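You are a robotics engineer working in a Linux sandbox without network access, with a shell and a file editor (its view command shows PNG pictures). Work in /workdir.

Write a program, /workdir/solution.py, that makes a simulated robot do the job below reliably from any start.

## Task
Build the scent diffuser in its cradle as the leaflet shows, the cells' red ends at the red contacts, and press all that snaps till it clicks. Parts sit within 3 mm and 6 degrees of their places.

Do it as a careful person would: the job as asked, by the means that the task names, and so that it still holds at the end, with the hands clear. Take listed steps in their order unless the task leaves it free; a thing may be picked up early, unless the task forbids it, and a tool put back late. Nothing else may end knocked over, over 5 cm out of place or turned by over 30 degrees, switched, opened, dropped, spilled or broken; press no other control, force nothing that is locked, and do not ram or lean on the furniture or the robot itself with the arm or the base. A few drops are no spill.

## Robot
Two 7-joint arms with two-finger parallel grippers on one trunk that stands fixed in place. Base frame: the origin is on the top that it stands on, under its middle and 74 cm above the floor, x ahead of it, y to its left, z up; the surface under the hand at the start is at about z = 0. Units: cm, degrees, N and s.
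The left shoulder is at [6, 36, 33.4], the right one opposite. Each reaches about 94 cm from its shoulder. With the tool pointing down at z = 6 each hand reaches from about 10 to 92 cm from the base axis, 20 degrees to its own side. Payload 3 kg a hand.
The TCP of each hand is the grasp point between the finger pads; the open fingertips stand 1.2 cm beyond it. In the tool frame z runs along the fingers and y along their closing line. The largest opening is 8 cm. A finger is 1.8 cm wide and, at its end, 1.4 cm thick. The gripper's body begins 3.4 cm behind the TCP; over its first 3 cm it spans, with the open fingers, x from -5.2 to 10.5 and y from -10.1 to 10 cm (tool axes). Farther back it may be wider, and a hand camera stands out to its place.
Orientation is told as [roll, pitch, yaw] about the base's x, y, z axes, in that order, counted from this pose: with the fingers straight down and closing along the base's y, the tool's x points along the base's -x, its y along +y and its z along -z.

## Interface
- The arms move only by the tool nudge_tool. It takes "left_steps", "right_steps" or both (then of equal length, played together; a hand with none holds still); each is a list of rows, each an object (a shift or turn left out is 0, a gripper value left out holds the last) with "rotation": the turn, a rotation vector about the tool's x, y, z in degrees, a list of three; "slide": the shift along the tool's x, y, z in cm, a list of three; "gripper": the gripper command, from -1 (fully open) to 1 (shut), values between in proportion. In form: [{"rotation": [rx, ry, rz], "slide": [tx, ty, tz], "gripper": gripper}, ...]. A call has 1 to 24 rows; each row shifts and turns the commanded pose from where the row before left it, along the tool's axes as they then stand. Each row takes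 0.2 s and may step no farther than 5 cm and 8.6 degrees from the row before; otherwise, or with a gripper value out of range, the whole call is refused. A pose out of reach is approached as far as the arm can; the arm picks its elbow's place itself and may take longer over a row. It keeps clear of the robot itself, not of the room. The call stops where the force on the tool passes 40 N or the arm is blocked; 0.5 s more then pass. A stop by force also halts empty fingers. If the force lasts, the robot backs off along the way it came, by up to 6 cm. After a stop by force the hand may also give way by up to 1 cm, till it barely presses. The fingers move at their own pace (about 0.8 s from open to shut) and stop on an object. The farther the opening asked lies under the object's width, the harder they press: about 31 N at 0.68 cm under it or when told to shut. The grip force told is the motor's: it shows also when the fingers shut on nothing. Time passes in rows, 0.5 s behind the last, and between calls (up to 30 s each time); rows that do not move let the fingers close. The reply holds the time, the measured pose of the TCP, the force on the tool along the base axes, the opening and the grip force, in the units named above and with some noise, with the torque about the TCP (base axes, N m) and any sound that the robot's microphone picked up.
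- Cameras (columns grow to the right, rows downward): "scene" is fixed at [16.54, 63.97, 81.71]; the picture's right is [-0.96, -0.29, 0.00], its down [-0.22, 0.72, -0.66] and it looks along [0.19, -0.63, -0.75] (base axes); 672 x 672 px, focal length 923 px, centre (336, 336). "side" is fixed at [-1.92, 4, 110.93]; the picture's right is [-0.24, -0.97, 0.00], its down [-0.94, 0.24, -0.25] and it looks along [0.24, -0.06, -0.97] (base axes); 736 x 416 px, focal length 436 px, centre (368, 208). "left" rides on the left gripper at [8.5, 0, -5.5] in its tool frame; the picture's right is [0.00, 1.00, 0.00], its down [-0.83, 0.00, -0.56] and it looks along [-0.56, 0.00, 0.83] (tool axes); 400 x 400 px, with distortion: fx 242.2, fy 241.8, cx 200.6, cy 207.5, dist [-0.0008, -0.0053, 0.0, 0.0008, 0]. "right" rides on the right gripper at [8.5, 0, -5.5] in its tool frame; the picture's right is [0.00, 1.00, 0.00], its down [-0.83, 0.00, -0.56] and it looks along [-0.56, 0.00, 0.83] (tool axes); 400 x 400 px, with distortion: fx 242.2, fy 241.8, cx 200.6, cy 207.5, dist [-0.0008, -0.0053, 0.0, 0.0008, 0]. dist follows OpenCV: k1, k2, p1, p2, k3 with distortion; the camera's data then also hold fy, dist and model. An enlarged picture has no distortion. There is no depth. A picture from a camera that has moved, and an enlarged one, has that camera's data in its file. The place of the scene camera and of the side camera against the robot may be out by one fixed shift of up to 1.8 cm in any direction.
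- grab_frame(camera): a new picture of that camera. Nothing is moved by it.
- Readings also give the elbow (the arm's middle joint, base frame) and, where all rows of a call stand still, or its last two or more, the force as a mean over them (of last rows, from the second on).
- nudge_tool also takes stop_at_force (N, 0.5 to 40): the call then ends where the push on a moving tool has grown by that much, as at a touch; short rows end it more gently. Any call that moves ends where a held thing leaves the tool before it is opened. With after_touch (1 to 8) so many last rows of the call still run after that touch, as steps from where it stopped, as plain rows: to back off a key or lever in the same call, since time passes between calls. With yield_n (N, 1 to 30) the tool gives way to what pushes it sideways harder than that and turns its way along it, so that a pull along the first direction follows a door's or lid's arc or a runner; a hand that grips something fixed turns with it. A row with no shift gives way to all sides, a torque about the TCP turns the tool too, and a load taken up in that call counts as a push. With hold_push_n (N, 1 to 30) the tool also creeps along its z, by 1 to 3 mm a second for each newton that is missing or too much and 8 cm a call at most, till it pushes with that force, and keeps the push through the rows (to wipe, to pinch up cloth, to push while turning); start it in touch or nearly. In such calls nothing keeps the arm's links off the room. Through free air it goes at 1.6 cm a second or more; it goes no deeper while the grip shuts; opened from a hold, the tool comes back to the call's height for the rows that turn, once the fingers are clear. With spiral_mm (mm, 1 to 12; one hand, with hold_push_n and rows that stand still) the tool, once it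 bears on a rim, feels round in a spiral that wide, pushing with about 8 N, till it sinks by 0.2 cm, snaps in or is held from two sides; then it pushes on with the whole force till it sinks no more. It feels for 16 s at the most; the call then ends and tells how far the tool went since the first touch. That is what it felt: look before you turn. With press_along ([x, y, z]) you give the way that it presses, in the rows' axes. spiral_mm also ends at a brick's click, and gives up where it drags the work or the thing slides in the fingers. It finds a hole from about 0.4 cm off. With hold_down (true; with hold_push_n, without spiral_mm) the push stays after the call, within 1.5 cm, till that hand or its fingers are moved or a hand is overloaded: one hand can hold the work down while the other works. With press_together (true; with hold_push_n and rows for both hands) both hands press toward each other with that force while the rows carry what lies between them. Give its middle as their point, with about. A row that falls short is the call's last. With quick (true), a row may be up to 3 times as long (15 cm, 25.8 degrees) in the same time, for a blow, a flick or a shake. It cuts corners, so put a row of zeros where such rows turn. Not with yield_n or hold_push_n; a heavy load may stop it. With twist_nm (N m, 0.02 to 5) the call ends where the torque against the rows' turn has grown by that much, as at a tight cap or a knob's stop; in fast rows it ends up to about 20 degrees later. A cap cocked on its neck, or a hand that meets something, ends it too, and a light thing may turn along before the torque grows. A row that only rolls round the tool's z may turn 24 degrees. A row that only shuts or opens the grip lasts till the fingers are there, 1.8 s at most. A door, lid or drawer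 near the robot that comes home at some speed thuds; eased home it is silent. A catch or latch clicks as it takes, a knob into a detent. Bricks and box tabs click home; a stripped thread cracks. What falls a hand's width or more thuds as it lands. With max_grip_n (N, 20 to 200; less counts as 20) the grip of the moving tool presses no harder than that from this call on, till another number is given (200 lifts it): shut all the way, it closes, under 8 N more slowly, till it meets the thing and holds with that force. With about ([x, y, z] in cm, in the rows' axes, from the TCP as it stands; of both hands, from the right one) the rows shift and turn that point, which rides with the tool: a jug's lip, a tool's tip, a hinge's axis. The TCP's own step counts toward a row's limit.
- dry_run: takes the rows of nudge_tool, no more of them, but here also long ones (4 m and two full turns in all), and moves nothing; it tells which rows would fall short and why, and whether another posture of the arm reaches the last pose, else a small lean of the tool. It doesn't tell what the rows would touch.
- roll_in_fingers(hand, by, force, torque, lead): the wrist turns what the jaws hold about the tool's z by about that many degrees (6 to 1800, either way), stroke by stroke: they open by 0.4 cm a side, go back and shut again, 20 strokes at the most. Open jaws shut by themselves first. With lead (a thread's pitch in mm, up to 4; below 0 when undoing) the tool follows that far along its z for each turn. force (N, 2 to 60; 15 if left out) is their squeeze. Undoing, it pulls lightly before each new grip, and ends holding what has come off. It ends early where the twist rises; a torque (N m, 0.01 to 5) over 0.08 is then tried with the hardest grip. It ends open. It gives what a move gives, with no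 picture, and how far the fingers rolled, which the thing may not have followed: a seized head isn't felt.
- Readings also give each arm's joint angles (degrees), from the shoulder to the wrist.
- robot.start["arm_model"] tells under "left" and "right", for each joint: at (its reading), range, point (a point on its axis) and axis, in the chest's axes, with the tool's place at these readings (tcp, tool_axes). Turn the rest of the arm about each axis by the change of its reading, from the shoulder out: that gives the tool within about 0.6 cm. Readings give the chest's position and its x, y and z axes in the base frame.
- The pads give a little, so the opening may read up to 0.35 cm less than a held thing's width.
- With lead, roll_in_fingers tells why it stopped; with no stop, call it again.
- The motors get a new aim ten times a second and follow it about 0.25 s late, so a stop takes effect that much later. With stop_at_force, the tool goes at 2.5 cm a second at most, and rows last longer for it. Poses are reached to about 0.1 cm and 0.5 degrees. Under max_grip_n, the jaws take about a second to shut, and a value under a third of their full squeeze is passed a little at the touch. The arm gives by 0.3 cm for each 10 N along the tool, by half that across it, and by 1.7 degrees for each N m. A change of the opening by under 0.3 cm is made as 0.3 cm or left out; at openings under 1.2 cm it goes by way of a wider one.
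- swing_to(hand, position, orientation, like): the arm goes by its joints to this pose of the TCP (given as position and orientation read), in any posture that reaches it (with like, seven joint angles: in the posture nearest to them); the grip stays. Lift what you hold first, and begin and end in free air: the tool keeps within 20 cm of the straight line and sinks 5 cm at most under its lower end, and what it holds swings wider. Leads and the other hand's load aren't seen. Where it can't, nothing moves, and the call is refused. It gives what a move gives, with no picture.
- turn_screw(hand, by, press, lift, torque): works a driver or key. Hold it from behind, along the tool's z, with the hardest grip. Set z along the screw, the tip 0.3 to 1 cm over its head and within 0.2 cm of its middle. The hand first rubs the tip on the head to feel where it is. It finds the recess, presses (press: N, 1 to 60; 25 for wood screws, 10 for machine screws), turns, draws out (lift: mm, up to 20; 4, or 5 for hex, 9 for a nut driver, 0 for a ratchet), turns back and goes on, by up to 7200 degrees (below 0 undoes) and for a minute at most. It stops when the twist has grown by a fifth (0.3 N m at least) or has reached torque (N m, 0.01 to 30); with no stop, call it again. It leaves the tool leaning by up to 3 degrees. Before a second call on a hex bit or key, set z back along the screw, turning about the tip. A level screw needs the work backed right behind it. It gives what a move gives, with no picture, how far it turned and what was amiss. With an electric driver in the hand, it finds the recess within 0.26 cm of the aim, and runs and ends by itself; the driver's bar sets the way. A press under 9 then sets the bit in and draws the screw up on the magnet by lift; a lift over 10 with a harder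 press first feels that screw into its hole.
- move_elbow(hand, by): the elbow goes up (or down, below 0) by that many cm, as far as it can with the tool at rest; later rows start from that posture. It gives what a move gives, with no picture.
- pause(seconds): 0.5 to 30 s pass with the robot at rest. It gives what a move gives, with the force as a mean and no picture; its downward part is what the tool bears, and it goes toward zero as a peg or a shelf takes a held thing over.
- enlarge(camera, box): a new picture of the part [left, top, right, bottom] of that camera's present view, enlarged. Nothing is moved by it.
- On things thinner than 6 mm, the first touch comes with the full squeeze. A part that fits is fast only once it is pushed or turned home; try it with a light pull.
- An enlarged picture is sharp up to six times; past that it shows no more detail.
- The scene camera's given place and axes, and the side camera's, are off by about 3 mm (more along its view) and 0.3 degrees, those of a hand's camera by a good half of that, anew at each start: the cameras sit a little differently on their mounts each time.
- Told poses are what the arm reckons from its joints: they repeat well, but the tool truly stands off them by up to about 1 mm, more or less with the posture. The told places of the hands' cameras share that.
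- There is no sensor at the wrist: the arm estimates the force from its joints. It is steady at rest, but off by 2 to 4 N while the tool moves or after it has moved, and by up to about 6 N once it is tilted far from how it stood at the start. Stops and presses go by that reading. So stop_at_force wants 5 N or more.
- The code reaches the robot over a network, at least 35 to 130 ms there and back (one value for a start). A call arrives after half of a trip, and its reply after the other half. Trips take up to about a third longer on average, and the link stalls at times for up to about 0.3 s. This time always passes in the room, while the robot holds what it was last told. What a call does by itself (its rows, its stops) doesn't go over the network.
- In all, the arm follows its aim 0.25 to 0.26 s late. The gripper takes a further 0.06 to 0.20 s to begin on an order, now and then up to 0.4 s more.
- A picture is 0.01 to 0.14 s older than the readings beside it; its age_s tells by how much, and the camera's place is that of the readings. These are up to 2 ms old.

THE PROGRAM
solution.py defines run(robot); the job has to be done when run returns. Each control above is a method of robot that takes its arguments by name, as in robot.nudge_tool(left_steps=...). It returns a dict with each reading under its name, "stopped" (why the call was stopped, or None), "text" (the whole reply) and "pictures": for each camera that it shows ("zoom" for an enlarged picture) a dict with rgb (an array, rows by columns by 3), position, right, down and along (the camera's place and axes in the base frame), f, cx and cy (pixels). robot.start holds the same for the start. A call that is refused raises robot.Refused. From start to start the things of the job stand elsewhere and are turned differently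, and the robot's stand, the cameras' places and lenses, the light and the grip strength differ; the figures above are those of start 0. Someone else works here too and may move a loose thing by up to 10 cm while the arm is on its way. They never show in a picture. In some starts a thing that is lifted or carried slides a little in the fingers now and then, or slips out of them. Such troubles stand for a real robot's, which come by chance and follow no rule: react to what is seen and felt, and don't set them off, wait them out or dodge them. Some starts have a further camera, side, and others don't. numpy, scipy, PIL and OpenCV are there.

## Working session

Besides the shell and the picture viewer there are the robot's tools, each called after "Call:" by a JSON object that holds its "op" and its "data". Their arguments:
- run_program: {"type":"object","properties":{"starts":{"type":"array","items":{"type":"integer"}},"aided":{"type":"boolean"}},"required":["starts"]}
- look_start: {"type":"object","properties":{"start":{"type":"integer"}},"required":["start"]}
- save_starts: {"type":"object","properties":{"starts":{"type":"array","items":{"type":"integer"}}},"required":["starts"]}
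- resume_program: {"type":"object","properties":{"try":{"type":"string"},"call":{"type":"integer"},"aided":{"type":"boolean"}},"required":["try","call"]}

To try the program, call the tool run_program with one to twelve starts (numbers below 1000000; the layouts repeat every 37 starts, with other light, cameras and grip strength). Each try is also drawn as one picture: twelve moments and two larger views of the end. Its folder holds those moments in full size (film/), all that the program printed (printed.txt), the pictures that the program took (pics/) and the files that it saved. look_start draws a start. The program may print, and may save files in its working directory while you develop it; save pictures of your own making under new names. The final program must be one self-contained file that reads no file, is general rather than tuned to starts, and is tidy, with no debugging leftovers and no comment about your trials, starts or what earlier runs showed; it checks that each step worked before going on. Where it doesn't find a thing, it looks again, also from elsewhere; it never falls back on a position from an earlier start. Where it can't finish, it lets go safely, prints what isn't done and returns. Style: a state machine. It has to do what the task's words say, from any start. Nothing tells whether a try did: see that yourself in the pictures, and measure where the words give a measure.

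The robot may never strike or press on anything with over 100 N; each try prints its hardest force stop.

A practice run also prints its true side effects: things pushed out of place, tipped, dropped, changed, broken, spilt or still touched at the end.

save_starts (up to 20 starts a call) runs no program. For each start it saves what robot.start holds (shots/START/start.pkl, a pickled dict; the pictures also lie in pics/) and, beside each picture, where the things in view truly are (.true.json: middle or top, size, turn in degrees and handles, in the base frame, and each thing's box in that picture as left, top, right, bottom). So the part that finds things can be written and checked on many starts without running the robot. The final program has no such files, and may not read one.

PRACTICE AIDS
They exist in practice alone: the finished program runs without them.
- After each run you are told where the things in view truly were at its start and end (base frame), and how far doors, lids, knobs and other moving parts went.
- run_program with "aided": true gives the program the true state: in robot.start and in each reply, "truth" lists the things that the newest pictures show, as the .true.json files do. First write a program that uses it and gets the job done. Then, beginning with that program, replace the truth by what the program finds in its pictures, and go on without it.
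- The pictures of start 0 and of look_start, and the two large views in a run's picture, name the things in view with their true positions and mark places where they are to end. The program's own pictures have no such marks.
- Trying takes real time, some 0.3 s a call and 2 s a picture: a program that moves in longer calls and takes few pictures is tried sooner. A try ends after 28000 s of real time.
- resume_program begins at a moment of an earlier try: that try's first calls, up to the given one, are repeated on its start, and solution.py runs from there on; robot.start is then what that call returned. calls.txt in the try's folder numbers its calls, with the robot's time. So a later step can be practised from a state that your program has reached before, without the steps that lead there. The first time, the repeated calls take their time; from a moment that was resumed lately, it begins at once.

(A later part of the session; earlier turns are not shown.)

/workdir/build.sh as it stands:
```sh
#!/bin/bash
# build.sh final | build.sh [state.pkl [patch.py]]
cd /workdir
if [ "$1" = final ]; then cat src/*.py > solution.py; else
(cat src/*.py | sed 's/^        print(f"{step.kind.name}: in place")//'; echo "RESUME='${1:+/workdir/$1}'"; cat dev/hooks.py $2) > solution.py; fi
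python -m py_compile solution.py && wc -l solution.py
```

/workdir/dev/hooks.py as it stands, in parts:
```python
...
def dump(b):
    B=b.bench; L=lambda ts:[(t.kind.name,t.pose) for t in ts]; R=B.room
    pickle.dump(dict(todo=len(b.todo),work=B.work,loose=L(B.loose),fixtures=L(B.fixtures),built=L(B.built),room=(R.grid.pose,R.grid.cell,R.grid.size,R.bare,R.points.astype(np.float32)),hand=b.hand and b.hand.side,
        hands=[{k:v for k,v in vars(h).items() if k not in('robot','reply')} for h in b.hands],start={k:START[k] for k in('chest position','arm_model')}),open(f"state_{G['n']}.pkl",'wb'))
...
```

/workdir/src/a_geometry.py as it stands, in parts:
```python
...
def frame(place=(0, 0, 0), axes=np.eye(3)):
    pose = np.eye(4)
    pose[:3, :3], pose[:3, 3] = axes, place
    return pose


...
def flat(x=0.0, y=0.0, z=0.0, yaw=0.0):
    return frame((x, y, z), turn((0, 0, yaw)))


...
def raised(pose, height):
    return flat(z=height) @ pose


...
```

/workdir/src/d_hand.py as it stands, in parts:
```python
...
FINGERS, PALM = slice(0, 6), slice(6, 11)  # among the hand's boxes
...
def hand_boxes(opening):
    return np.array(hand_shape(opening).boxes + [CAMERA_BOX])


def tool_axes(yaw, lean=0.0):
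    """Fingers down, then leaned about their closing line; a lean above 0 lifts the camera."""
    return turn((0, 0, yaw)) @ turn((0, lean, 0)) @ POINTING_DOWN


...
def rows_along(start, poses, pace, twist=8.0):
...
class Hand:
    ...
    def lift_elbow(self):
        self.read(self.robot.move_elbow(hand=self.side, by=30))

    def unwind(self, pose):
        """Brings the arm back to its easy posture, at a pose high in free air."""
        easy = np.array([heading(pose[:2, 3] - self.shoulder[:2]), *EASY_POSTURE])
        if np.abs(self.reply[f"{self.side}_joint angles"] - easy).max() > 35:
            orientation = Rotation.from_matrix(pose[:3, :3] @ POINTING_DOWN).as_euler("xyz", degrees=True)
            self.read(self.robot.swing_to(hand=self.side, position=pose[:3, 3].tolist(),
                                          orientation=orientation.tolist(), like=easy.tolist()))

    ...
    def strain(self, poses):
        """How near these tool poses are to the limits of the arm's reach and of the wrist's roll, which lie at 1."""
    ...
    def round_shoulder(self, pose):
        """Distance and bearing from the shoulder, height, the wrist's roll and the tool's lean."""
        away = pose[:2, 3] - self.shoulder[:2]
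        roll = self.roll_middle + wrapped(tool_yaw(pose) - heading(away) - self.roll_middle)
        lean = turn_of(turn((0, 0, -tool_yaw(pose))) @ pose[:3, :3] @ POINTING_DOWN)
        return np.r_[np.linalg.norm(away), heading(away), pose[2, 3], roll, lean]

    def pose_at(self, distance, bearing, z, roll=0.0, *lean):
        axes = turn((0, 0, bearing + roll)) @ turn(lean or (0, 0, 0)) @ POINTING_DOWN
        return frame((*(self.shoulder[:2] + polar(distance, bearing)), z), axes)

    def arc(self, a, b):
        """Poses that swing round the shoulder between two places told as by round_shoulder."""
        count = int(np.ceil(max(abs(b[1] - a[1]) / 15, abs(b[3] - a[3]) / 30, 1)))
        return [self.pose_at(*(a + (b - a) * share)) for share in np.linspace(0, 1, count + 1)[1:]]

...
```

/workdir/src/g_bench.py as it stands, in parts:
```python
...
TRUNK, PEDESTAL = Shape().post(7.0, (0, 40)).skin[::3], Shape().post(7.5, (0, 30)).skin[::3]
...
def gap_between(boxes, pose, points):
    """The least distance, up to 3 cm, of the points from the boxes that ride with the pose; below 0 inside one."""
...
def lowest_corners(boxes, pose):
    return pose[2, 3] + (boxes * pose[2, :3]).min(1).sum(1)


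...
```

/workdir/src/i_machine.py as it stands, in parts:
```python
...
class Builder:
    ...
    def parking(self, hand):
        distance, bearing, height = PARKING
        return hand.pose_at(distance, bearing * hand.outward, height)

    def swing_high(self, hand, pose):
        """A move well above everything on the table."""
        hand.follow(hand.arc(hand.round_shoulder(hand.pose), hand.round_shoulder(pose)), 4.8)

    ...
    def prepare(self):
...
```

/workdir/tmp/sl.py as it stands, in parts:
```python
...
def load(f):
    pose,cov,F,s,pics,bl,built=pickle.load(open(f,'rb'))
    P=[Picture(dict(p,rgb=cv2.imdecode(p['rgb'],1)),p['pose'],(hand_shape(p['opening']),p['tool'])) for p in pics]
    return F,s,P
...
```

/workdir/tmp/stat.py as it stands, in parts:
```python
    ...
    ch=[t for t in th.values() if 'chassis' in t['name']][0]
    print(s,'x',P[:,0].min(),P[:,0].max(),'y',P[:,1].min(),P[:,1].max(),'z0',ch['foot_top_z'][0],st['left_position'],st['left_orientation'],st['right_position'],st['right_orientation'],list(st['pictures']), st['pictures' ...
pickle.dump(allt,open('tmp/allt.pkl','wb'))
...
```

```bash
cd /workdir && cat src/i_machine.py dev/hooks.py
```

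```text
# ----------------------------------------------------------------------------
# The job as a state machine
# ----------------------------------------------------------------------------

PARKING = (38, 65, 44)   # distance and outward bearing from the shoulder, height
SURVEYS = [  # rounds of views: distance from the shoulder, height, lean and outward bearings
    (38, 48, 16, (-50, -15, 20, 55)),
    (46, 38, 4, (-65, -35, -5, 25, 55)),
]
PATIENCE = 48   # for one step; a plan uses up 1 of it and a mishap 4
GOOD_FIT = 0.33


class Mishap(Exception):
    """Something did not go as expected."""


class NoWay(Mishap):
    """The arm can't get to a place; nothing has changed on the table."""


class Builder:
    """Each state is a method that does its part, checks it and returns the next state."""

    def __init__(self, robot):
        self.hands = [Hand(robot, side) for side in ("left", "right")]
        self.hand = None       # the hand at work
        self.bench = Bench()
        self.todo = list(LEAFLET)
        self.patience = PATIENCE
        self.pickup = None
        self.held = None       # the pose of the part in the tool frame
        self.destination = None
        self.seat = None       # where the last look at the work showed the seat

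    @property
    def step(self):
        return self.todo[0]

    def planner(self):
        return Planner(self.bench, self.hands, self.step)

    # Moving about

    def parking(self, hand):
        distance, bearing, height = PARKING
        return hand.pose_at(distance, bearing * hand.outward, height)

    def swing_high(self, hand, pose):
        """A move well above everything on the table."""
        hand.follow(hand.arc(hand.round_shoulder(hand.pose), hand.round_shoulder(pose)), 4.8)

    def put_to_work(self, hand):
        if self.hand not in (None, hand):
            self.park()
        self.hand = hand

    def park(self):
        """Takes the hand at work out of the way, with its arm in an easy posture."""
        hand, place = self.hand, self.parking(self.hand)
        try:
            self.travel([place])
        except NoWay:
            hand.rise(place[2, 3] - 10 - hand.pose[2, 3], 3.0)
            self.swing_high(hand, place)
        hand.unwind(place)

    def boxes(self):
        boxes = hand_boxes(self.hand.opening)
        if self.held is None:
            return boxes
        load = carry(self.held, self.step.kind.shape.skin)
        return np.array([*boxes, (load.min(0), load.max(0))])

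    def clear_above(self, pose, margin):
        """The lowest pose, from this one up, that has the margin round the hand; else the one with most room."""
        near, poses = self.bench.surroundings([pose[:3, 3]]), [raised(pose, height) for height in range(12)]
        return max(poses, key=lambda pose: min(near.gap(self.boxes(), pose), margin))

    def travel(self, goals, then=()):
        """Goes to the first of the goals that has a clear way, and from which the arm could go on through then."""
        hand, floor = self.hand, 8.5 if self.held is None else CARRYING_HEIGHT
        hand.lift_elbow()
        for goal in goals:
            for legs in itertools.islice(ways(self.bench, hand, goal, self.boxes(), floor), 0, 30, 5):
                if hand.can_follow([hand.pose, *sum(legs, []), *then]):
                    for leg in legs:
                        self.expect(hand.follow(leg, 4.0 if self.held is None else 3.0), "the hand was stopped on its way")
                    if (apart(hand.pose, goal) < (1.0, 4.0)).all():
                        return
                    break
        hand.out_of_reach += then[-1:]
        raise NoWay("no way to the place")

    @staticmethod
    def expect(fact, otherwise):
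        if not fact:
            raise Mishap(otherwise)

    # Looking

    def held_shape(self):
        return filter_shape(self.hand.opening) if self.step.kind is FILTER else self.step.kind.shape

    def holding(self):
        kind = self.step.kind
        return self.held is not None and self.hand.opening > (kind.squeeze or self.pickup.grip.width) - 0.6

    def look_at_held(self):
        """Finds the part in the fingers."""
        hand, kind, shape = self.hand, self.step.kind, self.held_shape()
        self.expect(self.holding(), "the part is gone from the fingers")
        pose = hand.pose @ self.held
        pictures = hand.photograph(carry(pose, shape.skin), 1.0)
        spin = 1.5 if kind.period else 0.01
        firm, slid = (fit_shape(shape, pose, spread(shifts, turns, hand.pose[:3, :3]), pictures, [hand.body()])
                      for shifts, turns in [((0.1, 0.06, 0.04), (0.5, 0.7, spin)), ((0.4, 0.06, 0.4), (0.7, 8, spin))])
        fit = slid if slid.support > firm.support + 0.05 else firm
        self.expect(fit.support > GOOD_FIT, "the part doesn't show in the fingers")
        self.held = inverse(hand.pose) @ fit.pose

    def look_at_work(self, doubt):
        """Finds the work round the seat, and from it the seat."""
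        hand, bench, assembly = self.hand, self.bench, self.bench.assembly()
        size = np.abs(self.step.kind.shape.skin).max() + 3.5
        points = assembly.skin[np.linalg.norm(assembly.skin - self.step.seat, axis=1) < size]
        pictures = hand.photograph(carry(bench.work, points), 0.2 + 2 * doubt, 3 if size > 10 else 2)
        blockers = [hand.body()] + ([] if self.held is None else [(self.held_shape(), hand.pose @ self.held)])
        fit = fit_shape(assembly, bench.work, spread((doubt, doubt, 0.06), (0.12, 0.12, 3 * doubt)), pictures, blockers)
        self.expect(fit.support > GOOD_FIT, "the work doesn't show")
        bench.work = flat(*fit.pose[:2, 3], CRADLE_FLOOR, heading(fit.pose[:3, 0]))
        self.seat = frame(carry(fit.pose, self.step.seat), bench.work[:3, :3]) @ self.destination.pose

    def tool_over_seat(self, height):
        return raised(self.seat @ inverse(self.held), height)

    def above_seat(self):
        """How far the held part still has to go."""
        return (self.hand.pose @ self.held)[2, 3] - self.seat[2, 3]

    # The states

    def prepare(self):
        for hand in self.hands:
            calibrated = hand.calibrate()
            hand.rise(38 - hand.pose[2, 3], 4.0)
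            place = hand.round_shoulder(hand.pose)
            place[[0, 2]] = PARKING[0], PARKING[2]
            hand.follow([hand.pose_at(*place)])
            if not calibrated:
                hand.calibrate()
        self.swing_high(self.hands[1], self.parking(self.hands[1]))
        return self.survey

    def survey(self):
        """Looks over the whole table, again from elsewhere where a part doesn't show."""
        bench, pictures = self.bench, []
        if self.hand:
            self.park()
        kinds = [step.kind for step in self.todo] + ([CRADLE, RACK] if bench.work is None else [])
        known = [] if bench.work is None else bench.placed() + bench.fixtures
        for distance, height, lean, bearings in SURVEYS:
            for hand in self.hands:
                for bearing in bearings:
                    self.swing_high(hand, hand.pose_at(distance, bearing * hand.outward, height, 0, 0, lean, 0))
                    pictures += hand.quarters()
                self.swing_high(hand, self.parking(hand))
            finder = Finder(pictures, Grid(flat(-10, -105), (95, 195), 0.25))
            found = finder.find(kinds, known)
            if len(found) == len(kinds):
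                break
        self.hand = None
        bench.room = Room(finder, known + found, self.hands)
        bench.loose = [thing for thing in found if thing.kind not in (CRADLE, RACK)]
        bench.fixtures += [thing for thing in found if thing.kind is RACK]
        for thing in found:
            if thing.kind is CRADLE:
                along = heading(thing.pose[:3, 0])
                bench.work = flat(*thing.pose[:2, 3], CRADLE_FLOOR, wrapped(along + 90, 180) - 90)
        return self.give_up if bench.work is None else self.plan

    def plan(self):
        if not self.todo:
            return self.finish
        self.patience -= 1
        if self.patience < 0:
            return self.give_up
        self.pickup = self.planner().best_pickup(self.hand)
        self.expect(self.pickup, "no way to take the part")
        return self.approach

    def approach(self):
        """Hovers over the part and finds it exactly."""
        self.put_to_work(self.pickup.hand)
        hand, thing, planned = self.hand, self.pickup.thing, self.pickup.tool()
        hover = self.clear_above(raised(planned, thing.points()[:, 2].max() + FINGERTIP + 3 - planned[2, 3]), 0.8)
        self.travel([hover], [planned])
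        props = props_under(thing, self.bench.fixtures)
        pictures = hand.photograph(np.vstack([other.points() for other in [thing, *props]]), 1.0)
        fit = (fit_propped if props else fit_resting)(thing.kind, thing.pose, 0.25, pictures, [hand.body()])
        for prop in props:
            prop.pose = fit_resting(prop.kind, prop.pose, 0.2, pictures, [hand.body(), (thing.kind.shape, fit.pose)]).pose
        self.expect(fit.support > GOOD_FIT, "the part is not where it was")
        thing.pose = fit.pose
        return self.grasp if (apart(planned, self.pickup.tool()) < (0.7, 8.0)).all() else self.plan

    def grasp(self):
        hand, pickup, kind = self.hand, self.pickup, self.step.kind
        thing, tool = pickup.thing, pickup.tool()
        above = raised(tool, thing.points()[:, 2].max() + 0.5 - lowest_corners(hand_boxes(0), tool).min())
        hand.open_to(pickup.grip.width + FINGER_PLAY)
        self.expect(hand.reach(raised(above, 1.5), within=0.05), "the hand didn't get over the part")
        self.expect(hand.follow([tool], 0.4, stop_at_force=8) and hand.reach(tool, 1.0), "something is under the fingers")
        hand.open_to(kind.squeeze, max_grip_n=kind.grip_force)
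        hand.rest()
        self.held = inverse(hand.pose) @ thing.pose @ pickup.twin
        self.bench.loose.remove(thing)
        self.expect(self.holding() and hand.opening < pickup.grip.width + 0.4, "the fingers didn't get the part")
        hand.rise(2.0, 1.0)
        self.look_at_held()
        return self.carry

    def carry(self):
        hand, step = self.hand, self.step
        self.destination = self.planner().destination(hand, self.pickup.grip, hand.pose[:3, 3])
        self.expect(np.isfinite(self.destination.cost), "nowhere to take the part")
        if not self.destination.seat:
            return self.set_down
        self.seat = self.bench.work @ flat(*step.seat) @ self.destination.pose
        over = self.tool_over_seat(step.depth + 2.0)
        looks = [over]
        if step.kind in (CHASSIS, COVER):
            beside = [self.clear_above(over @ flat(0, side * 7.5, -1), 1.0) for side in SIDES]
            looks = sorted(beside, key=lambda look: look[2, 3] / 10 + hand.strain(look))
        self.travel(looks, [over, self.tool_over_seat(step.let_go)])
        return self.align

    def set_down(self):
        """Stands the part on a free place, to take it anew."""
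        hand, kind, place = self.hand, self.step.kind, self.destination.pose
        self.travel([raised(place @ inverse(self.held), 2.5)], [place @ inverse(self.held)])
        self.look_at_held()
        self.expect(hand.reach(raised(place @ inverse(self.held), 0.5), within=0.05), "the hand didn't get to the place")
        hand.follow([raised(place @ inverse(self.held), -0.15)], 0.15, stop_at_force=6)
        self.bench.loose.append(Thing(kind, place))
        self.let_go(self.pickup.grip.width + 2)
        return self.plan

    def let_go(self, opening):
        self.hand.open_to(opening)
        self.held = None
        self.hand.rise(4.0)
        self.hand.open_to(WIDE_OPEN)

    def align(self):
        hand, step = self.hand, self.step
        self.look_at_held()
        self.look_at_work(0.25 if step.kind is CHASSIS else 0.12)
        if step.kind in (CHASSIS, COVER):
            self.expect(hand.follow([self.tool_over_seat(self.above_seat())], 2.0), "the hand was stopped over the work")
        self.expect(hand.reach(self.tool_over_seat(step.depth + 0.4)), "the hand didn't get over the seat")
        self.look_at_held()
        if step.kind not in (CHASSIS, COVER):
            self.look_at_work(0.05)
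        self.expect(hand.reach(self.tool_over_seat(step.depth + 0.25)), "the hand didn't get over the seat")
        return self.insert

    def insert(self):
        """Lowers the part into its seat, feels for the way where it catches, and pushes it home."""
        hand, step = self.hand, self.step
        hand.clicked = False
        if step.kind is FILTER or step.let_go:
            hand.follow([self.tool_over_seat(step.let_go)], 0.15, stop_at_force=8)
        else:
            hand.follow([self.tool_over_seat(-0.15)], 0.15, stop_at_force=8)
            if not hand.clicked and self.above_seat() > 0.3:
                hand.push(8)
            if not hand.clicked and self.above_seat() > 0.3:
                hand.push(12, spiral_mm=2)
            self.expect(hand.clicked or self.above_seat() < 0.3, "the part doesn't go in")
            for force in (8, 15, 21) if step.snaps else (10,):
                if not hand.clicked:
                    hand.push(force)
        self.let_go(self.pickup.grip.width + FINGER_PLAY)
        return self.press if step.snaps and not hand.clicked else self.check

    def press(self):
        """Presses the part with the fingertips, harder and harder, till it clicks."""
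        hand, step = self.hand, self.step
        top = step.kind.height if step.kind is not COVER else COVER_TOP
        tip = np.array([0.78 * np.clip(-10 * hand.pose[2, 0], -1, 1), 0, FINGERTIP])
        touch = frame(self.seat[:3, 3] + (top + step.let_go / 2) * UP, hand.pose[:3, :3]) @ frame(-tip)
        hand.open_to(step.straddle)
        self.expect(hand.reach(raised(touch, 2.0)), "the hand didn't get over the part")
        hand.follow([touch], 0.3, stop_at_force=8)
        for force in (10, 18, 24, 30):
            if not hand.clicked:
                hand.push(force)
        self.let_go(step.straddle)
        return self.check

    def check(self):
        hand, step, bench = self.hand, self.step, self.bench
        shape = step.kind.shape
        pictures = hand.photograph(carry(self.seat, shape.skin), 0.6)
        cov = spread((0.08, 0.08, 0.2), (1.5, 1.5, 1.5 if step.kind.period else 0.01))
        fit = fit_shape(shape, self.seat, cov, pictures, [hand.body(), (bench.assembly(), bench.work)])
        bench.built.append(Thing(step.kind, flat(*step.seat) @ self.destination.pose))
        print(f"{step.kind.name}: in place")
        self.todo.pop(0)
        self.patience = PATIENCE
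        return self.plan

    def recover(self):
        hand = self.hand
        if hand is None:
            return self.survey
        hand.rest()
        if self.holding():
            hand.rise(self.step.depth + 2)
            return self.carry
        self.let_go(hand.opening + FINGER_PLAY)
        return self.survey

    def after(self, mishap):
        """The state that deals with the mishap."""
        self.patience -= 1 if isinstance(mishap, NoWay) else 4
        if self.patience < 0:
            return self.give_up
        if isinstance(mishap, NoWay):
            return self.plan if self.held is None else self.carry
        return self.recover

    def finish(self):
        self.park()
        print("The diffuser is built.")

    def give_up(self):
        print("Not done: " + ", ".join(step.kind.name for step in self.todo))


def run(robot):
    builder = Builder(robot)
    state = builder.prepare
    while state:
        try:
            state = state()
        except (Mishap, robot.Refused) as mishap:
            print(f"{state.__name__}: {mishap}")
            state = builder.after(mishap)
# development instrumentation, appended to the sources
import time,pickle,sys,os
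np.set_printoptions(precision=2,suppress=True,linewidth=220)
LOG=open('log.txt','w',buffering=1); G={'n':0,'shot':0,'t':0,'quiet':0}
def log(*a): print(*a,file=LOG)
def draw(pic,bodies,blockers):
    im=np.clip(pic.rgb[:,:,::-1]*1.3,0,255).astype(np.uint8).copy()
    for sh,po in bodies:
        u=pic.project(visible_edges(sh,po,pic.eye,blockers)[0])[0]
        for q in u[pic.shows(u)]: cv2.circle(im,(int(q[0]*16),int(q[1]*16)),12,(0,255,255),-1,cv2.LINE_AA,4)
    return im
def pack(p): return dict(rgb=cv2.imencode('.png',p.rgb)[1],f=p.f,cx=p.centre[0]+.5,cy=p.centre[1]+.5,pose=p.pose,tool=p.hand[1],side='',opening=2*abs(p.hand[0].boxes[0][:,1]).min())
TN={'diffuser chassis':'chassis','small fan':'fan','battery cell':'cell','diffuser cover':'cover','scented tube bundle':'tube bundle'}
SEEN={}
def tr(t): return f"{np.array(t['centre'])} y{t.get('yaw')} t{t.get('tilt')}"
def watch(r,call):
    b=G.get('b'); T=r.get('truth')
    if not T or not b: return
    h=b.hand; names={}
    for t in T: names.setdefault(TN.get(t['name'],t['name']),[]).append(t)
    G['truth']=names; mine=None
    if h and h.side+'_position' in r: h.read(r)
    if h and b.todo and b.held is not None and b.step.kind.name in names:
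        mine=min(names[b.step.kind.name],key=lambda t:np.linalg.norm(t['centre']-h.pose[:3,3]))
        loc=carry(inverse(h.pose),mine['centre'])
        if call=='nudge_tool':
            if G.get('loc') is not None and np.linalg.norm(loc-G['loc'])>.24: log(f"     ~ slid #{G['n']} t{G['t']:.1f} (held {G['t']-G['t0']:.1f}s) {G['state']} {G['loc']} -> {loc} {tr(mine)} w{h.opening} tcp{h.pose[:3,3]}"); G['loc']=loc
            if G.get('loc') is None: G['loc']=loc; G['t0']=G['t']
    elif b.held is None: G['loc']=None
    for n,ts in names.items():
        old=SEEN.setdefault(n,[])
        for t in ts:
            if 'centre' not in t: continue
            c=np.array(t['centre']); full=len(old)>=(2 if n in('cell','fan retainer') else 1)
            d=[np.linalg.norm(c-o['centre']) for o in old]
            if not full and min(d,default=9)>1: old.append(t); continue
            k=int(np.argmin(d))
            if t is mine: k=int(np.argmin([np.linalg.norm(h.pose[:3,3]-o['centre'])-99*o.get('mine',0) for o in old])); old[k]=dict(t,mine=1)
            elif old[k].get('mine'): old[k]=t
            elif d[k]>.45: log(f"     ~ moved #{G['n']} {G['state']} {n} {tr(old[k])} -> {tr(t)}"); old[k]=t
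def told(b,name,at):
    ts=G.get('truth',{}).get(name)
    if not ts: return ''
    t=min(ts,key=lambda t:np.linalg.norm(t['centre']-at))
    return f"{carry(inverse(b.bench.work),t['centre'])} y{wrapped(t['yaw']-heading(b.bench.work[:3,0])):.0f} t{t['tilt']}"
def dump(b):
    B=b.bench; L=lambda ts:[(t.kind.name,t.pose) for t in ts]; R=B.room
    pickle.dump(dict(todo=len(b.todo),work=B.work,loose=L(B.loose),fixtures=L(B.fixtures),built=L(B.built),room=(R.grid.pose,R.grid.cell,R.grid.size,R.bare,R.points.astype(np.float32)),hand=b.hand and b.hand.side,
        hands=[{k:v for k,v in vars(h).items() if k not in('robot','reply')} for h in b.hands],start={k:START[k] for k in('chest position','arm_model')}),open(f"state_{G['n']}.pkl",'wb'))
def restore(robot,path):
    D=pickle.load(open(path,'rb')); K={k.name:k for k in globals().values() if isinstance(k,Kind)}; L=lambda ts:[Thing(K[n],p) for n,p in ts]
    r=Rec(robot); r.start=dict(robot.pause(seconds=.5),**D['start'],pictures={h['side']:h['lens'] for h in D['hands']}); START.update(D['start']); b=Builder(r); B=b.bench
    for h,d in zip(b.hands,D['hands']): vars(h).update(d); h.read(r.start); b.hand=h if h.side==D['hand'] else b.hand
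    b.todo=b.todo[17-D['todo']:]; B.work,B.loose,B.fixtures,B.built=D['work'],L(D['loose']),L(D['fixtures']),L(D['built'])
    R=B.room=Room.__new__(Room); R.grid=Grid.__new__(Grid); R.grid.pose,R.grid.cell,R.grid.size,R.bare,R.points=D['room']
    return b
START={}
class Rec:
    def __init__(s,robot): s._r=robot; s.start=robot.start; s.Refused=robot.Refused
    def __getattr__(s,k):
        f=getattr(s._r,k)
        def g(**a):
            G['n']+=1; r=f(**a); G['t']=r.get('time_s',G['t'])
            extra={k:v for k,v in r.items() if not(k.startswith(('left_','right_','chest','left ','right ')) or k in('text','pictures','truth','time_s','stopped','stops so far','taken','elbow') or 'times; it has' in k or k.startswith('stopped in'))}
            if k=='dry_run':
                if 'fall short' in r['text']: log('     dry',len(list(a.values())[0]),r['text'].split('short: ')[1].split('; no clear')[0][:120])
            elif r['stopped'] or extra or 'hold_push_n' in a:
                b=G.get('b'); h=b and b.hand; ex=''
                if h and k=='nudge_tool':
                    h.read(r); ex=f"F{np.array(r[h.side+'_wrist_force'])} w{h.opening}"
                    if b.seat is not None and b.held is not None and G['state']=='insert': ex+=f" off{(h.pose@b.held)[:3,3]-b.seat[:3,3]}"
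                    elif G['state']=='press': ex+=f" z{h.pose[2,3]-b.seat[2,3]:.2f}"
                st=(r['stopped'] or '').split(';')[0].replace('the force on the tool changed by as much as was asked','touch').replace('stopped in ','')
                log('     #',G['n'],'push %g'%a['hold_push_n'] if 'hold_push_n' in a else '',st[:120],str(extra)[:200] if extra else '',ex)
            watch(r,k)
            return r
        return g
_fit=fit_shape
def fit_shape(shape,pose,cov,pictures,blockers=()):
    F=_fit(shape,pose,cov,pictures,blockers)
    if G['state'] not in('survey',):
        G['shot']+=1; b=G['b']; who=sys._getframe(1).f_code.co_name; tag=f"{G['shot']:03d}_{b.step.kind.name.split()[-1] if b.todo else 'end'}_{G['state']}_{who.split('_')[-1].strip('<>')}"
        d=step_between(pose,F.pose)
        if 'held' in who: d=(d.reshape(2,3)@b.hand.pose[:3,:3]).ravel()
        log(f"    {tag} s{F.support:.2f} n{F.count} p{len(pictures)} d{d}")
        if pictures and not(who=='<genexpr>' and b.step.kind.period==72 and G['shot']%4):
            ims=[draw(p,[(shape,F.pose)],blockers) for p in pictures]; c=min(3,len(ims)); ims+=[0*ims[0]]*(-len(ims)%c)
            cv2.imwrite(f'f{tag}.jpg',np.vstack([np.hstack(ims[i:i+c]) for i in range(0,len(ims),c)]))
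            pickle.dump((pose,cov,F.pose,F.support,[pack(p) for p in pictures],[(getattr(sh,'name',None),po) for sh,po in blockers],[(t.kind.name,t.pose) for t in b.bench.built]),open(f'f{tag}.pkl','wb'))
    return F
_find=Finder.find
def find(self,kinds,known=()):
    t0=time.process_time(); found=_find(self,kinds,known); k=len([f for f in os.listdir('.') if f.startswith('survey')])
    pickle.dump([[pack(p) for p in self.pictures[i:i+4]] for i in range(0,len(self.pictures),4)],open('survey.pkl' if not k else f'survey{k}.pkl','wb'))
    pickle.dump([(t.kind.name,t.pose) for t in found],open(f'found{k}.pkl','wb'))
    log(f'  found {len(found)}/{len(kinds)} in {time.process_time()-t0:.0f}s',' '.join(f"{t.kind.name.split()[-1]}({t.pose[0,3]:.0f},{t.pose[1,3]:.0f}){t.rating:.2f}" for t in found))
    return found
Finder.find=find
def run(robot):
    START.update(robot.start); b=G['b']=restore(robot,RESUME) if RESUME else Builder(Rec(robot)); state=b.plan if RESUME else b.prepare; t0=time.time(); last=None
    if 'patch' in globals(): state=patch(b) or state
    while state:
        G['state']=state.__name__
        if b.todo and b.step is not last: last=b.step; log(f'== step {17-len(b.todo)} {b.step.kind.name} call {G["n"]} t {G["t"]:.0f} real {time.time()-t0:.0f}')
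        try:
            name=state.__name__; kn=b.todo and b.step.kind.name
            if name=='plan': dump(b)
            state=state()
            if name in('check','set_down'): log('    TRUE',kn,told(b,kn,b.hand.pose[:3,3]),'clicked' if b.hand.clicked else '')
            if name=='plan' and state==b.approach: p=b.pickup; T=p.tool(); log(f'  plan {p.hand.side} cost {p.cost:.1f} at {T[:3,3]} yaw {tool_yaw(T):.0f} lean {angle_between(T[:3,2],-UP):.0f} final {p.grip.final} call {G["n"]}')
            if name=='carry': d=b.destination; log(f'  carry cost {d.cost:.1f}','seat' if d.seat else f'stage {d.pose[:3,3]}',b.hand.reply[b.hand.side+'_joint angles'])
        except (Mishap,robot.Refused) as m:
            log(f'  !! {G["state"]}: {m} call {G["n"]} t {G["t"]:.0f}',b.hand and (b.hand.pose[:3,3],b.hand.opening,b.hand.reply[b.hand.side+'_joint angles'])); 
            state=b.after(m)
    log(f'END todo {len(b.todo)} call {G["n"]} t {G["t"]:.0f} real {time.time()-t0:.0f}')
    import resource; log('cpu',time.process_time(),'MB',resource.getrusage(0).ru_maxrss//1024)
```

View /workdir/start0/pics/000_scene.png

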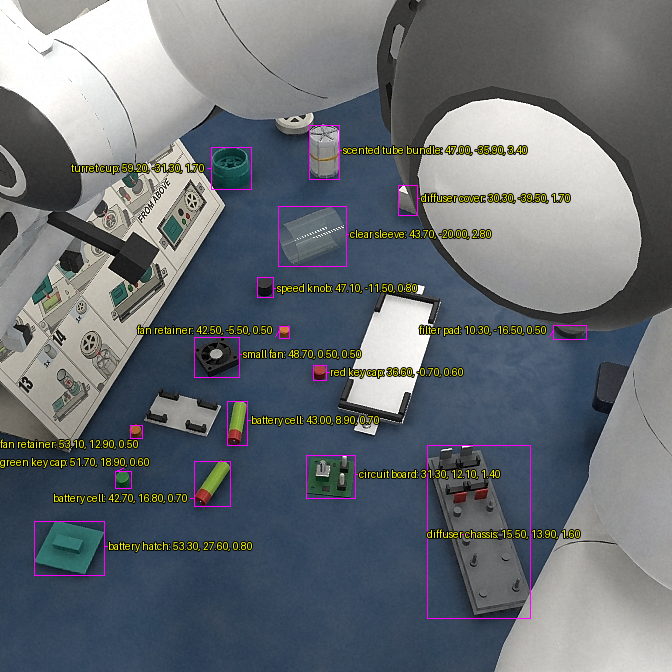

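```bash
cd /workdir && for s in 39 42 46 52; do echo "--- $s"; grep -h -E "dry|!!" runs/026_start$s/log.txt | cut -c1-210 | awk '!s[substr($0,1,75)]++' | head -9; done; echo; grep -h "~ slid" runs/026_start*/log.txt | cut -c1-170 | head -24; python - <<'E'
import pickle,numpy as np
A=pickle.load(open('tmp/allt.pkl','rb'))
print(type(A),len(A))
it=A.items() if isinstance(A,dict) else enumerate(A)
out=[]
for k,v in it:
    try:
        vv=v.values() if isinstance(v,dict) else v
        for t in vv:
            t=t[0] if isinstance(t,list) else t
            if 'sleeve' in t['name']: out.append((k,t['tilt']));break
    except Exception as e: print(k,e,str(v)[:200]);break
print(out)
E
```

```text
--- 39
     dry 5 row 3, 4, 5 (row 3: the arm would meet the robot's body; short by 0.6 cm and 4.0 degrees
     dry 5 row 4, 5 (row 4: the arm would meet the robot's body; short by 3.8 cm and 0.0 degrees
     dry 7 row 6, 7 (row 6: the arm would meet the robot's body; short by 3.8 cm and 0.0 degrees
  !! approach: no way to the place call 575 t 497 (array([24.3 , 24.25,  6.54]), 7.81, [65.6, 46.5, 2.0, 88.2, 22.2, 68.1, 35.0])
     dry 10 row 8, 9, 10 (row 8: the arm would meet the other arm; short by 2.6 cm and 19.0 degrees
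     dry 11 row 10, 11 (row 10: the arm would meet the other arm; short by 30.0 cm and 0.0 degrees
  !! approach: no way to the place call 640 t 548 (array([24.54,  4.04,  7.49]), 7.99, [65.4, 18.7, 1.9, 135.1, -12.4, 45.1, -12.5])
     dry 8 row 7, 8 (row 7: the arm would meet the robot's body; short by 4.9 cm and 0.0 degrees
     dry 11 row 10, 11 (row 10: the arm would meet the robot's body; short by 4.9 cm and 0.0 degrees
--- 42
     dry 9 row 2 (row 2: the arm would meet the other arm; short by 2.4 cm and 0.0 degrees; another posture of the arm reaches the 
     dry 10 row 2 (row 2: the arm would meet the other arm; short by 4.9 cm and 0.0 degrees; another posture of the arm reaches the 
     dry 11 row 2 (row 2: the arm would meet the other arm; short by 4.9 cm and 0.0 degrees; another posture of the arm reaches the 
     dry 10 row 2, 3 (row 2: the arm would meet the other arm; short by 9.9 cm and 0.0 degrees; another posture of the arm reaches t
  !! approach: no way to the place call 292 t 306 (array([ 27.91, -40.  ,   7.57]), 7.96, [45.9, 68.1, 44.3, 68.4, -53.6, 50.2, 21.5])
     dry 6 row 2 (row 2: the arm would meet the other arm; short by 2.4 cm and 0.0 degrees; another posture of the arm reaches the 
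     dry 7 row 2 (row 2: the arm would meet the other arm; short by 4.9 cm and 0.0 degrees; another posture of the arm reaches the 
     dry 8 row 2 (row 2: the arm would meet the other arm; short by 4.9 cm and 0.0 degrees; another posture of the arm reaches the 
     dry 7 row 2, 3 (row 2: the arm would meet the other arm; short by 9.9 cm and 0.0 degrees; another posture of the arm reaches t
--- 46
     dry 12 row 12 (row 12: the arm would meet the robot's body; short by 7.7 cm and 0.0 degrees
     dry 13 row 12, 13 (row 12: the arm would meet the robot's body; short by 0.9 cm and 0.0 degrees
     dry 12 row 11, 12 (row 11: the arm would meet the robot's body; short by 0.3 cm and 0.0 degrees
     dry 14 row 13, 14 (row 13: the arm would meet the robot's body; short by 0.9 cm and 0.0 degrees
  !! approach: no way to the place call 60 t 66 (array([ 22.18, -70.38,  44.06]), 8.0, [-47.9, -33.7, -13.3, 134.2, -7.5, 78.8, 7.4])
     dry 12 row 12 (row 12: the arm would meet the robot's body; short by 9.9 cm and 0.0 degrees
     dry 13 row 13 (row 13: the arm would meet the robot's body; short by 9.9 cm and 0.0 degrees
     dry 14 row 14 (row 14: the arm would meet the robot's body; short by 9.9 cm and 0.0 degrees
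  !! approach: no way to the place call 67 t 69 (array([ 22.17, -70.38,  44.07]), 8.0, [-47.9, -33.7, -13.3, 134.2, -7.6, 78.9, 7.5])
--- 52
     dry 14 row 12, 13, 14 (row 12: the arm would meet the other arm; short by 15.6 cm and 0.0 degrees; another posture of the arm r
  !! approach: no way to the place call 835 t 766 (array([22.05, 70.46, 43.97]), 7.99, [-51.0, -33.3, -11.1, 134.3, -6.2, 78.7, 5.9])

     ~ slid #520 t450.7 (held 15.5s) insert [-0.09  0.01  0.82] -> [-0.08  0.    1.3 ] [23.4  9.6  3.5] y-90.0 t1 w2.09 tcp[23.4   9.52  4.8 ]
     ~ slid #439 t379.3 (held 20.2s) insert [0.23 0.09 0.99] -> [ 0.29 -0.01  1.54] [28.4 -0.4  3.5] y-90.0 t1 w2.07 tcp[28.4  -0.35  5.07]
     ~ slid #520 t512.5 (held 18.6s) insert [ 0.06 -0.    0.93] -> [0.22 0.14 1.36] [ 28.4 -30.4   3.5] y-90.0 t9 w2.04 tcp[ 28.25 -30.57   4.87]
     ~ slid #246 t246.4 (held 7.0s) carry [ 0.04 -0.05  0.91] -> [-4.25  0.04  3.43] [ 31.1 -23.1   3.6] y154.0 t0 w0.0 tcp[ 34.07 -20.03   7.  ]
     ~ slid #515 t515.6 (held 18.5s) align [-0.64 -0.03  1.04] -> [-0.78  0.    1.28] [ 28.4 -10.3   4.4] y-89.0 t2 w1.27 tcp[ 28.4  -10.23   5.9 ]
     ~ slid #518 t519.1 (held 22.0s) insert [-0.78  0.    1.28] -> [-0.93 -0.02  1.56] [ 28.3 -10.3   3.5] y-90.0 t1 w2.17 tcp[ 28.34 -10.24   5.32]
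     ~ slid #569 t581.4 (held 13.3s) set_down [4.41 0.01 2.51] -> [1.92 0.73 9.31] [38.8 12.3  1.7] y-159.0 t0 w1.55 tcp[33.9  11.27  9.81]
     ~ slid #896 t895.5 (held 10.4s) align [0.06 0.02 0.71] -> [ 0.06 -0.05  0.96] [ 28.2 -15.    6.1] y37.0 t2 w1.27 tcp[ 28.27 -15.08   7.06]
     ~ slid #1021 t1005.0 (held 20.1s) insert [0.14 0.03 0.96] -> [ 0.04 -0.04  1.25] [ 29.6 -21.5   4.9] y-39.0 t0 w4.75 tcp[ 29.62 -21.53   6.15]
     ~ slid #1124 t1099.2 (held 5.5s) carry [-1.05 -0.03  3.12] -> [-1.03  0.03  3.45] [ 29.5 -21.5  12.7] y125.0 t176 w3.98 tcp[ 29.7  -21.45  16.29]
     ~ slid #1288 t1241.7 (held 14.1s) carry [-0.15 -0.09  4.5 ] -> [-0.05 -0.14  4.28] [ 29.5 -21.4  16. ] y-132.0 t3 w5.45 tcp[ 29.65 -21.39  20.28]
     ~ slid #1366 t1291.4 (held 63.8s) recover [-0.05 -0.14  4.28] -> [-0.1  -0.67 13.27] [ 29.  -21.4  10.3] y-133.0 t10 w4.2 tcp[ 29.63 -21.44  23.57]
     ~ slid #1369 t1293.4 (held 65.8s) carry [-0.1  -0.67 13.27] -> [-0.1  -0.65 10.02] [ 29.  -21.4  10.3] y-133.0 t10 w0.0 tcp[ 29.63 -21.44  20.32]
     ~ slid #460 t444.5 (held 20.2s) insert [0.05 0.04 0.78] -> [-0.09 -0.09  1.3 ] [28.4 -0.4  3.5] y-90.0 t1 w2.07 tcp[28.32 -0.49  4.8 ]
     ~ slid #521 t497.4 (held 17.5s) carry [0.31 0.03 0.75] -> [ 0.06 -0.05  0.82] [37.1 -6.2 12.1] y-90.0 t0 w5.79 tcp[37.04 -6.31 12.91]
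     ~ slid #96 t108.4 (held 10.8s) set_down [ 4.21 -0.14  2.54] -> [ 4.52 -0.03  2.65] [43.5 26.9 13.6] y-6.0 t0 w5.74 tcp[38.29 27.5  13.59]
     ~ slid #580 t542.1 (held 19.5s) insert [ 0.14 -0.    0.87] -> [0.06 0.06 1.37] [28.5 -0.4  3.5] y-90.0 t2 w2.07 tcp[28.43 -0.47  4.87]
     ~ slid #970 t848.7 (held 9.2s) carry [-0.06 -0.01  0.65] -> [0.2  0.04 0.7 ] [30.4 -5.9  8.3] y165.0 t1 w1.81 tcp[30.2  -5.86  9.  ]
     ~ slid #1237 t1089.7 (held 16.5s) set_down [1.4  0.09 1.61] -> [ 1.51 -0.15  1.66] [ 56.2 -43.9   3.4] y-120.0 t180 w7.56 tcp[ 56.2  -43.6    5.63]
     ~ slid #124 t152.9 (held 10.6s) carry [-0.39 -0.05 -0.22] -> [-0.51  0.03  0.27] [37.9 16.  28. ] y-89.0 t1 w5.69 tcp[37.86 16.51 28.27]
     ~ slid #528 t528.8 (held 19.2s) insert [-0.12 -0.02  0.82] -> [ 0.16 -0.07  1.38] [28.5 19.6  3.5] y-90.0 t9 w2.08 tcp[28.43 19.76  4.88]
     ~ slid #900 t896.4 (held 4.1s) carry [ 0.27 -0.01  0.97] -> [-1.34  0.6   6.27] [16.8  5.9  0.5] y-39.0 t0 w3.33 tcp[18.28  6.07  6.77]
     ~ slid #902 t898.5 (held 6.2s) recover [-1.34  0.6   6.27] -> [-1.35  0.53  8.74] [16.8  5.9  0.5] y-39.0 t0 w3.33 tcp[18.28  6.    9.24]
     ~ slid #905 t902.6 (held 10.3s) carry [-1.35  0.53  8.74] -> [ 2.84 12.66  8.06] [16.8  5.9  0.5] y-39.0 t0 w3.33 tcp[29.53  8.57  8.52]
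<class 'dict'> 37
[(0, 90), (1, 90), (2, 90), (3, 90), (4, 90), (5, 90), (6, 90), (7, 90), (8, 90), (9, 90), (10, 90), (11, 90), (12, 90), (13, 90), (14, 90), (15, 90), (16, 90), (17, 90), (18, 90), (19, 90), (20, 90), (21, 90), (22, 90), (23, 90), (24, 90), (25, 90), (26, 90), (27, 90), (28, 90), (29, 90), (30, 90), (31, 90), (32, 90), (33, 90), (34, 90), (35, 90), (36, 90)]
```

```bash
cd /workdir && cat dev/core.py dev/t_plan.py dev/t_none.py dev/dig.py; for s in 52 41 46; do echo "-- $s"; sed -n '/== step 16/,$p' runs/026_start$s/log.txt | grep -E "#|TRUE" | cut -c1-150; done
```

```text
import glob
for _f in sorted(glob.glob('/workdir/src/*.py')): exec(compile(open(_f).read(),_f,'exec'))
np.set_printoptions(precision=3,suppress=True,linewidth=200)
def campose(c):
    A=np.c_[c['right'],c['down'],c['along']]; u,_,v=np.linalg.svd(A); return frame(c['position'],u@v)
def overlay(pic,bodies,blockers=(),size=None,gain=1.4,pad=25,flip=True):
    im=np.clip(pic.rgb[:,:,::-1]*gain,0,255).astype(np.uint8); U=[]
    for sh,po in bodies:
        P,T,_=visible_edges(sh,po,pic.eye,blockers); u=pic.project(P)[0]; U.append(u[pic.shows(u)])
    U=np.vstack(U)
    if len(U)==0: return np.zeros((size or 100,size or 100,3),np.uint8)
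    lo=U.min(0)-pad;hi=U.max(0)+pad; k=(size or 600)/(hi-lo).max(); W,H=((hi-lo)*k).astype(int)
    im=cv2.warpAffine(im,np.array([[k,0,-k*lo[0]],[0,k,-k*lo[1]]]),(W,H),flags=cv2.INTER_CUBIC)
    for u in (U-lo)*k: cv2.circle(im,(int(u[0]*16),int(u[1]*16)),14,(0,255,255),-1,cv2.LINE_AA,4)
    return im[::-1,::-1].copy() if flip else im
from t_room import *
def sim(s):
    b=bench_of(s); at=None; out=[]; t0=time.time()
    for step in LEAFLET:
        txt=step.kind.name[:4]+':'
        for k in range(4):
            P=Planner(b,HANDS,step); p=P.best_pickup(at)
            if p is None: txt+='NONE'; b.loose.remove([t for t in b.loose if t.kind is step.kind][0]); d=Destination(0,np.eye(4),True); break
            at=p.hand; b.loose.remove(p.thing); d=Planner(b,HANDS,step).destination(p.hand,p.grip,p.thing.pose[:3,3]); lean=angle_between(p.tool()[:3,2],-UP)
            txt+=f'{p.hand.side[0]}{p.cost:.1f}'+(f'/{lean:.0f}d' if lean>3 else '')+(f'>{d.cost:.1f}' if d.seat else f'~{d.cost-5:.1f},')
            if d.seat: break
            b.loose.append(Thing(step.kind,d.pose))
        b.built.append(Thing(step.kind,flat(*step.seat)@d.pose)); out.append(txt)
    return f'{s} {time.time()-t0:.0f}s '+' '.join(out)
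if __name__=='__main__':
    from multiprocessing import Pool
    with Pool(2) as P: print('\n'.join(P.map(sim,[int(a) for a in sys.argv[1:]] or STARTS)))
from t_room import *
def upto(s,i):
    b=bench_of(s)
    for step in LEAFLET[:i]:
        c=[t for t in b.loose if t.kind is step.kind]; P=Planner(b,HANDS,step); p=P.best_pickup(None); b.loose.remove(p.thing if p else c[0]); b.built.append(Thing(step.kind,flat(*step.seat)))
    return b
def why(s,i):
    b=upto(s,i); step=LEAFLET[i]; P=Planner(b,HANDS,step); t=[t for t in b.loose if t.kind is step.kind][0]
    print(s,step.kind.name,t.pose[:3,3],turn_of(t.pose[:3,:3]),'seatings',sorted((round(P.seating(h,g).cost,1),h.side[0],round(angle_between(g.pose[:3,2],-UP))) for h in HANDS for g in step.kind.grips if g.final)[:4])
    near=b.surroundings([t.pose[:3,3]],but=t); R=[]
    for g in step.kind.grips:
        for tw in step.kind.twins:
            T=t.pose@tw@g.pose; B=hand_boxes(g.width+.7); st=min(max(h.strain(T),h.strain(raised(T,5))) for h in HANDS)
            if st<1.05: R.append((round(near.gap(B,T),2),round(gap_between(B,T,near.room),2),round(lowest_corners(B,T)[:6].min(),2),round(float(st),2),round(tool_yaw(T)),round(angle_between(T[:3,2],-UP)),g.pose[0,3].round(1),g.width))
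    for r in sorted(R)[::-1][:4]: print('   ',*r)
    im=plot(b,9); c=np.array([(125-t.pose[1,3])*9,(105-t.pose[0,3])*9]); return cv2.getRectSubPix(im,(400,400),tuple(map(float,c)))
if __name__=='__main__':
    mont([why(*a) for a in eval(sys.argv[1])],3)
import sys,re,glob
def dig(d,width=190):
    L=open(d+'/log.txt').read().split('\n'); step=''; out=[]; last=None; n=0
    for i,l in enumerate(L):
        if l.startswith('=='): step=' '.join(l.split()[2:-6])
        keep=l.lstrip().startswith(('!!','~','END','cpu'))
        if l.lstrip().startswith('!!'):
            l=re.sub(r'\(array\((\[.*?\])\), (\S+), (\[.*\])\)',lambda m:re.sub(r'\s+','',m[1])+' w'+m[2],l)
            prev=L[i-1].strip()
            if prev.startswith('dry'): l+=' | '+re.sub(r'.*\(row \d+: the arm would ','',prev)[:60]
            elif re.match(r'\d\d\d_',prev): l+=' | '+prev[:26]+' '+' '.join(prev.split()[1:3])
        if 'TRUE' in l and 'clicked' not in l and step.split()[-1] not in('chassis','fan','board','pad','bundle') and 'check' in L[i-1]: keep=True; l+=' NOCLICK'
        if 'TRUE clear' in l and 'check' in L[i-1]: keep=True
        if keep:
            key=re.sub(r'[-\d.]+','',l)[:40]
            if key==last: n+=1
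            else: n=0
            last=key
            if n<2: out.append((step.split()[0]+step.split()[-1][:4]+' '+re.sub(r'\s+',' ',l.strip()))[:width])
            elif n==2: out.append('   ...')
    print('#####',d); print('\n'.join(out))
for a in sys.argv[1:]:
    for d in sorted(glob.glob(f'/workdir/runs/{a}*')): dig(d)
-- 52
     # 1232 push 8   F[-1.   2.2  9. ] w5.41 off[-0.01 -0.04  0.01]
     # 1233 push 15   F[-1.4  4.3 14.2] w5.41 off[-0.   -0.05 -0.01]
     # 1234 push 21  {'heard': 'snap'} F[-3.   7.1 21.4] w5.41 off[ 0.01 -0.04 -0.1 ]
    TRUE vent cap  clicked
-- 41
     # 1131  row 8 (right hand): touch  F[-0.9  0.3  2. ] w5.42 off[ 0.01 -0.02 -0.04]
     # 1132 push 8   F[-2.1 -0.7  7.5] w5.42 off[ 0.03 -0.01 -0.04]
     # 1133 push 15   F[-2.4 -3.3 15.3] w5.42 off[ 0.02  0.01 -0.05]
     # 1134 push 21   F[-2.8 -4.2 18.4] w5.42 off[ 0.06  0.04 -0.05]
     # 1143  row 7 (right hand): touch  F[-0.6 -0.2  2.9] w0.0 z3.19
     # 1144 push 10   F[-0.8 -1.9 11.5] w0.0 z3.18
     # 1145 push 18   F[-1.9 -3.7 17.3] w0.0 z3.17
     # 1146 push 24   F[-4.  -6.8 26. ] w0.0 z3.17
     # 1147 push 30   F[-5.  -7.6 28.9] w0.0 z3.17
    TRUE vent cap  
-- 46
     # 1368 push 8   F[0.7 3.  7.8] w5.42 off[-0.04 -0.   -0.06]
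     # 1369 push 15   F[-0.6  4.4 14.9] w5.42 off[ 0.01 -0.07 -0.09]
     # 1370 push 21   F[-2.8  5.7 21.9] w5.42 off[ 0.03 -0.11 -0.09]
     # 1380 push 10   F[-1.1  2.  10.6] w0.0 z3.18
     # 1381 push 18   F[-1.9  3.9 17.5] w0.0 z3.17
     # 1382 push 24   F[-2.9  6.2 24.4] w0.0 z3.17
     # 1383 push 30   F[-3.9  8.8 31.4] w0.0 z3.17
    TRUE vent cap  
```

```bash
cd /workdir && cp -r src old/src_ctx5 && cat > dev/p_probe.py <<'E'
def patch(b):
    def probe():
        b.prepare(); L,R=b.hands
        b.swing_high(L,b.parking(L)); L.unwind(b.parking(L)); R.unwind(b.parking(R))
        rng=np.random.default_rng(int(L.robot.start['left_position'][0]*100)); out=[]
        body=np.vstack([TRUNK,*(PEDESTAL+h.shoulder*(1,1,0) for h in b.hands)])
        for h in b.hands:
            hub=h.pose_at(46,-35*h.outward,36); b.swing_high(h,hub); h.lift_elbow(); n=0; t0=time.time()
            while n<700 and time.time()-t0<400:
                T=frame((rng.uniform(-2,34),rng.uniform(-48,58)*h.outward,rng.choice([1.6,2.4,5,6.5,13])),tool_axes(rng.uniform(0,360),rng.choice([-12,0,0,0,10,20,30,45])))
                st=max(h.strain(T),h.strain(raised(T,5)))
                if st>1.08 or gap_between(hand_boxes(5.),T,body)<-1 or lowest_corners(hand_boxes(5.),T)[PALM].min()<.7: continue
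                up=raised(T,7); a=h.round_shoulder(h.pose); c=h.round_shoulder(flat(x=max(0,30-up[0,3]))@up); c[0]=np.clip(c[0],40,60); c[2]=max(c[2],16); d=h.round_shoulder(up); e=d.copy(); e[2]=c[2]
                P=[h.pose,*h.arc(a,c),*h.arc(c,e),up,T]; rows=rows_along(h.pose,P,400,170)
                try: r=h.robot._r.dry_run(**{h.side+'_steps':rows})['text']
                except h.robot.Refused as x: continue
                out.append((h.side,h.shoulder,T,float(st),len(rows),r)); n+=1
            b.swing_high(h,b.parking(h)); h.unwind(b.parking(h))
            pickle.dump(out,open('probe.pkl','wb'))
    return probe
E
./build.sh "" dev/p_probe.py
```

```text
1871 solution.py
```

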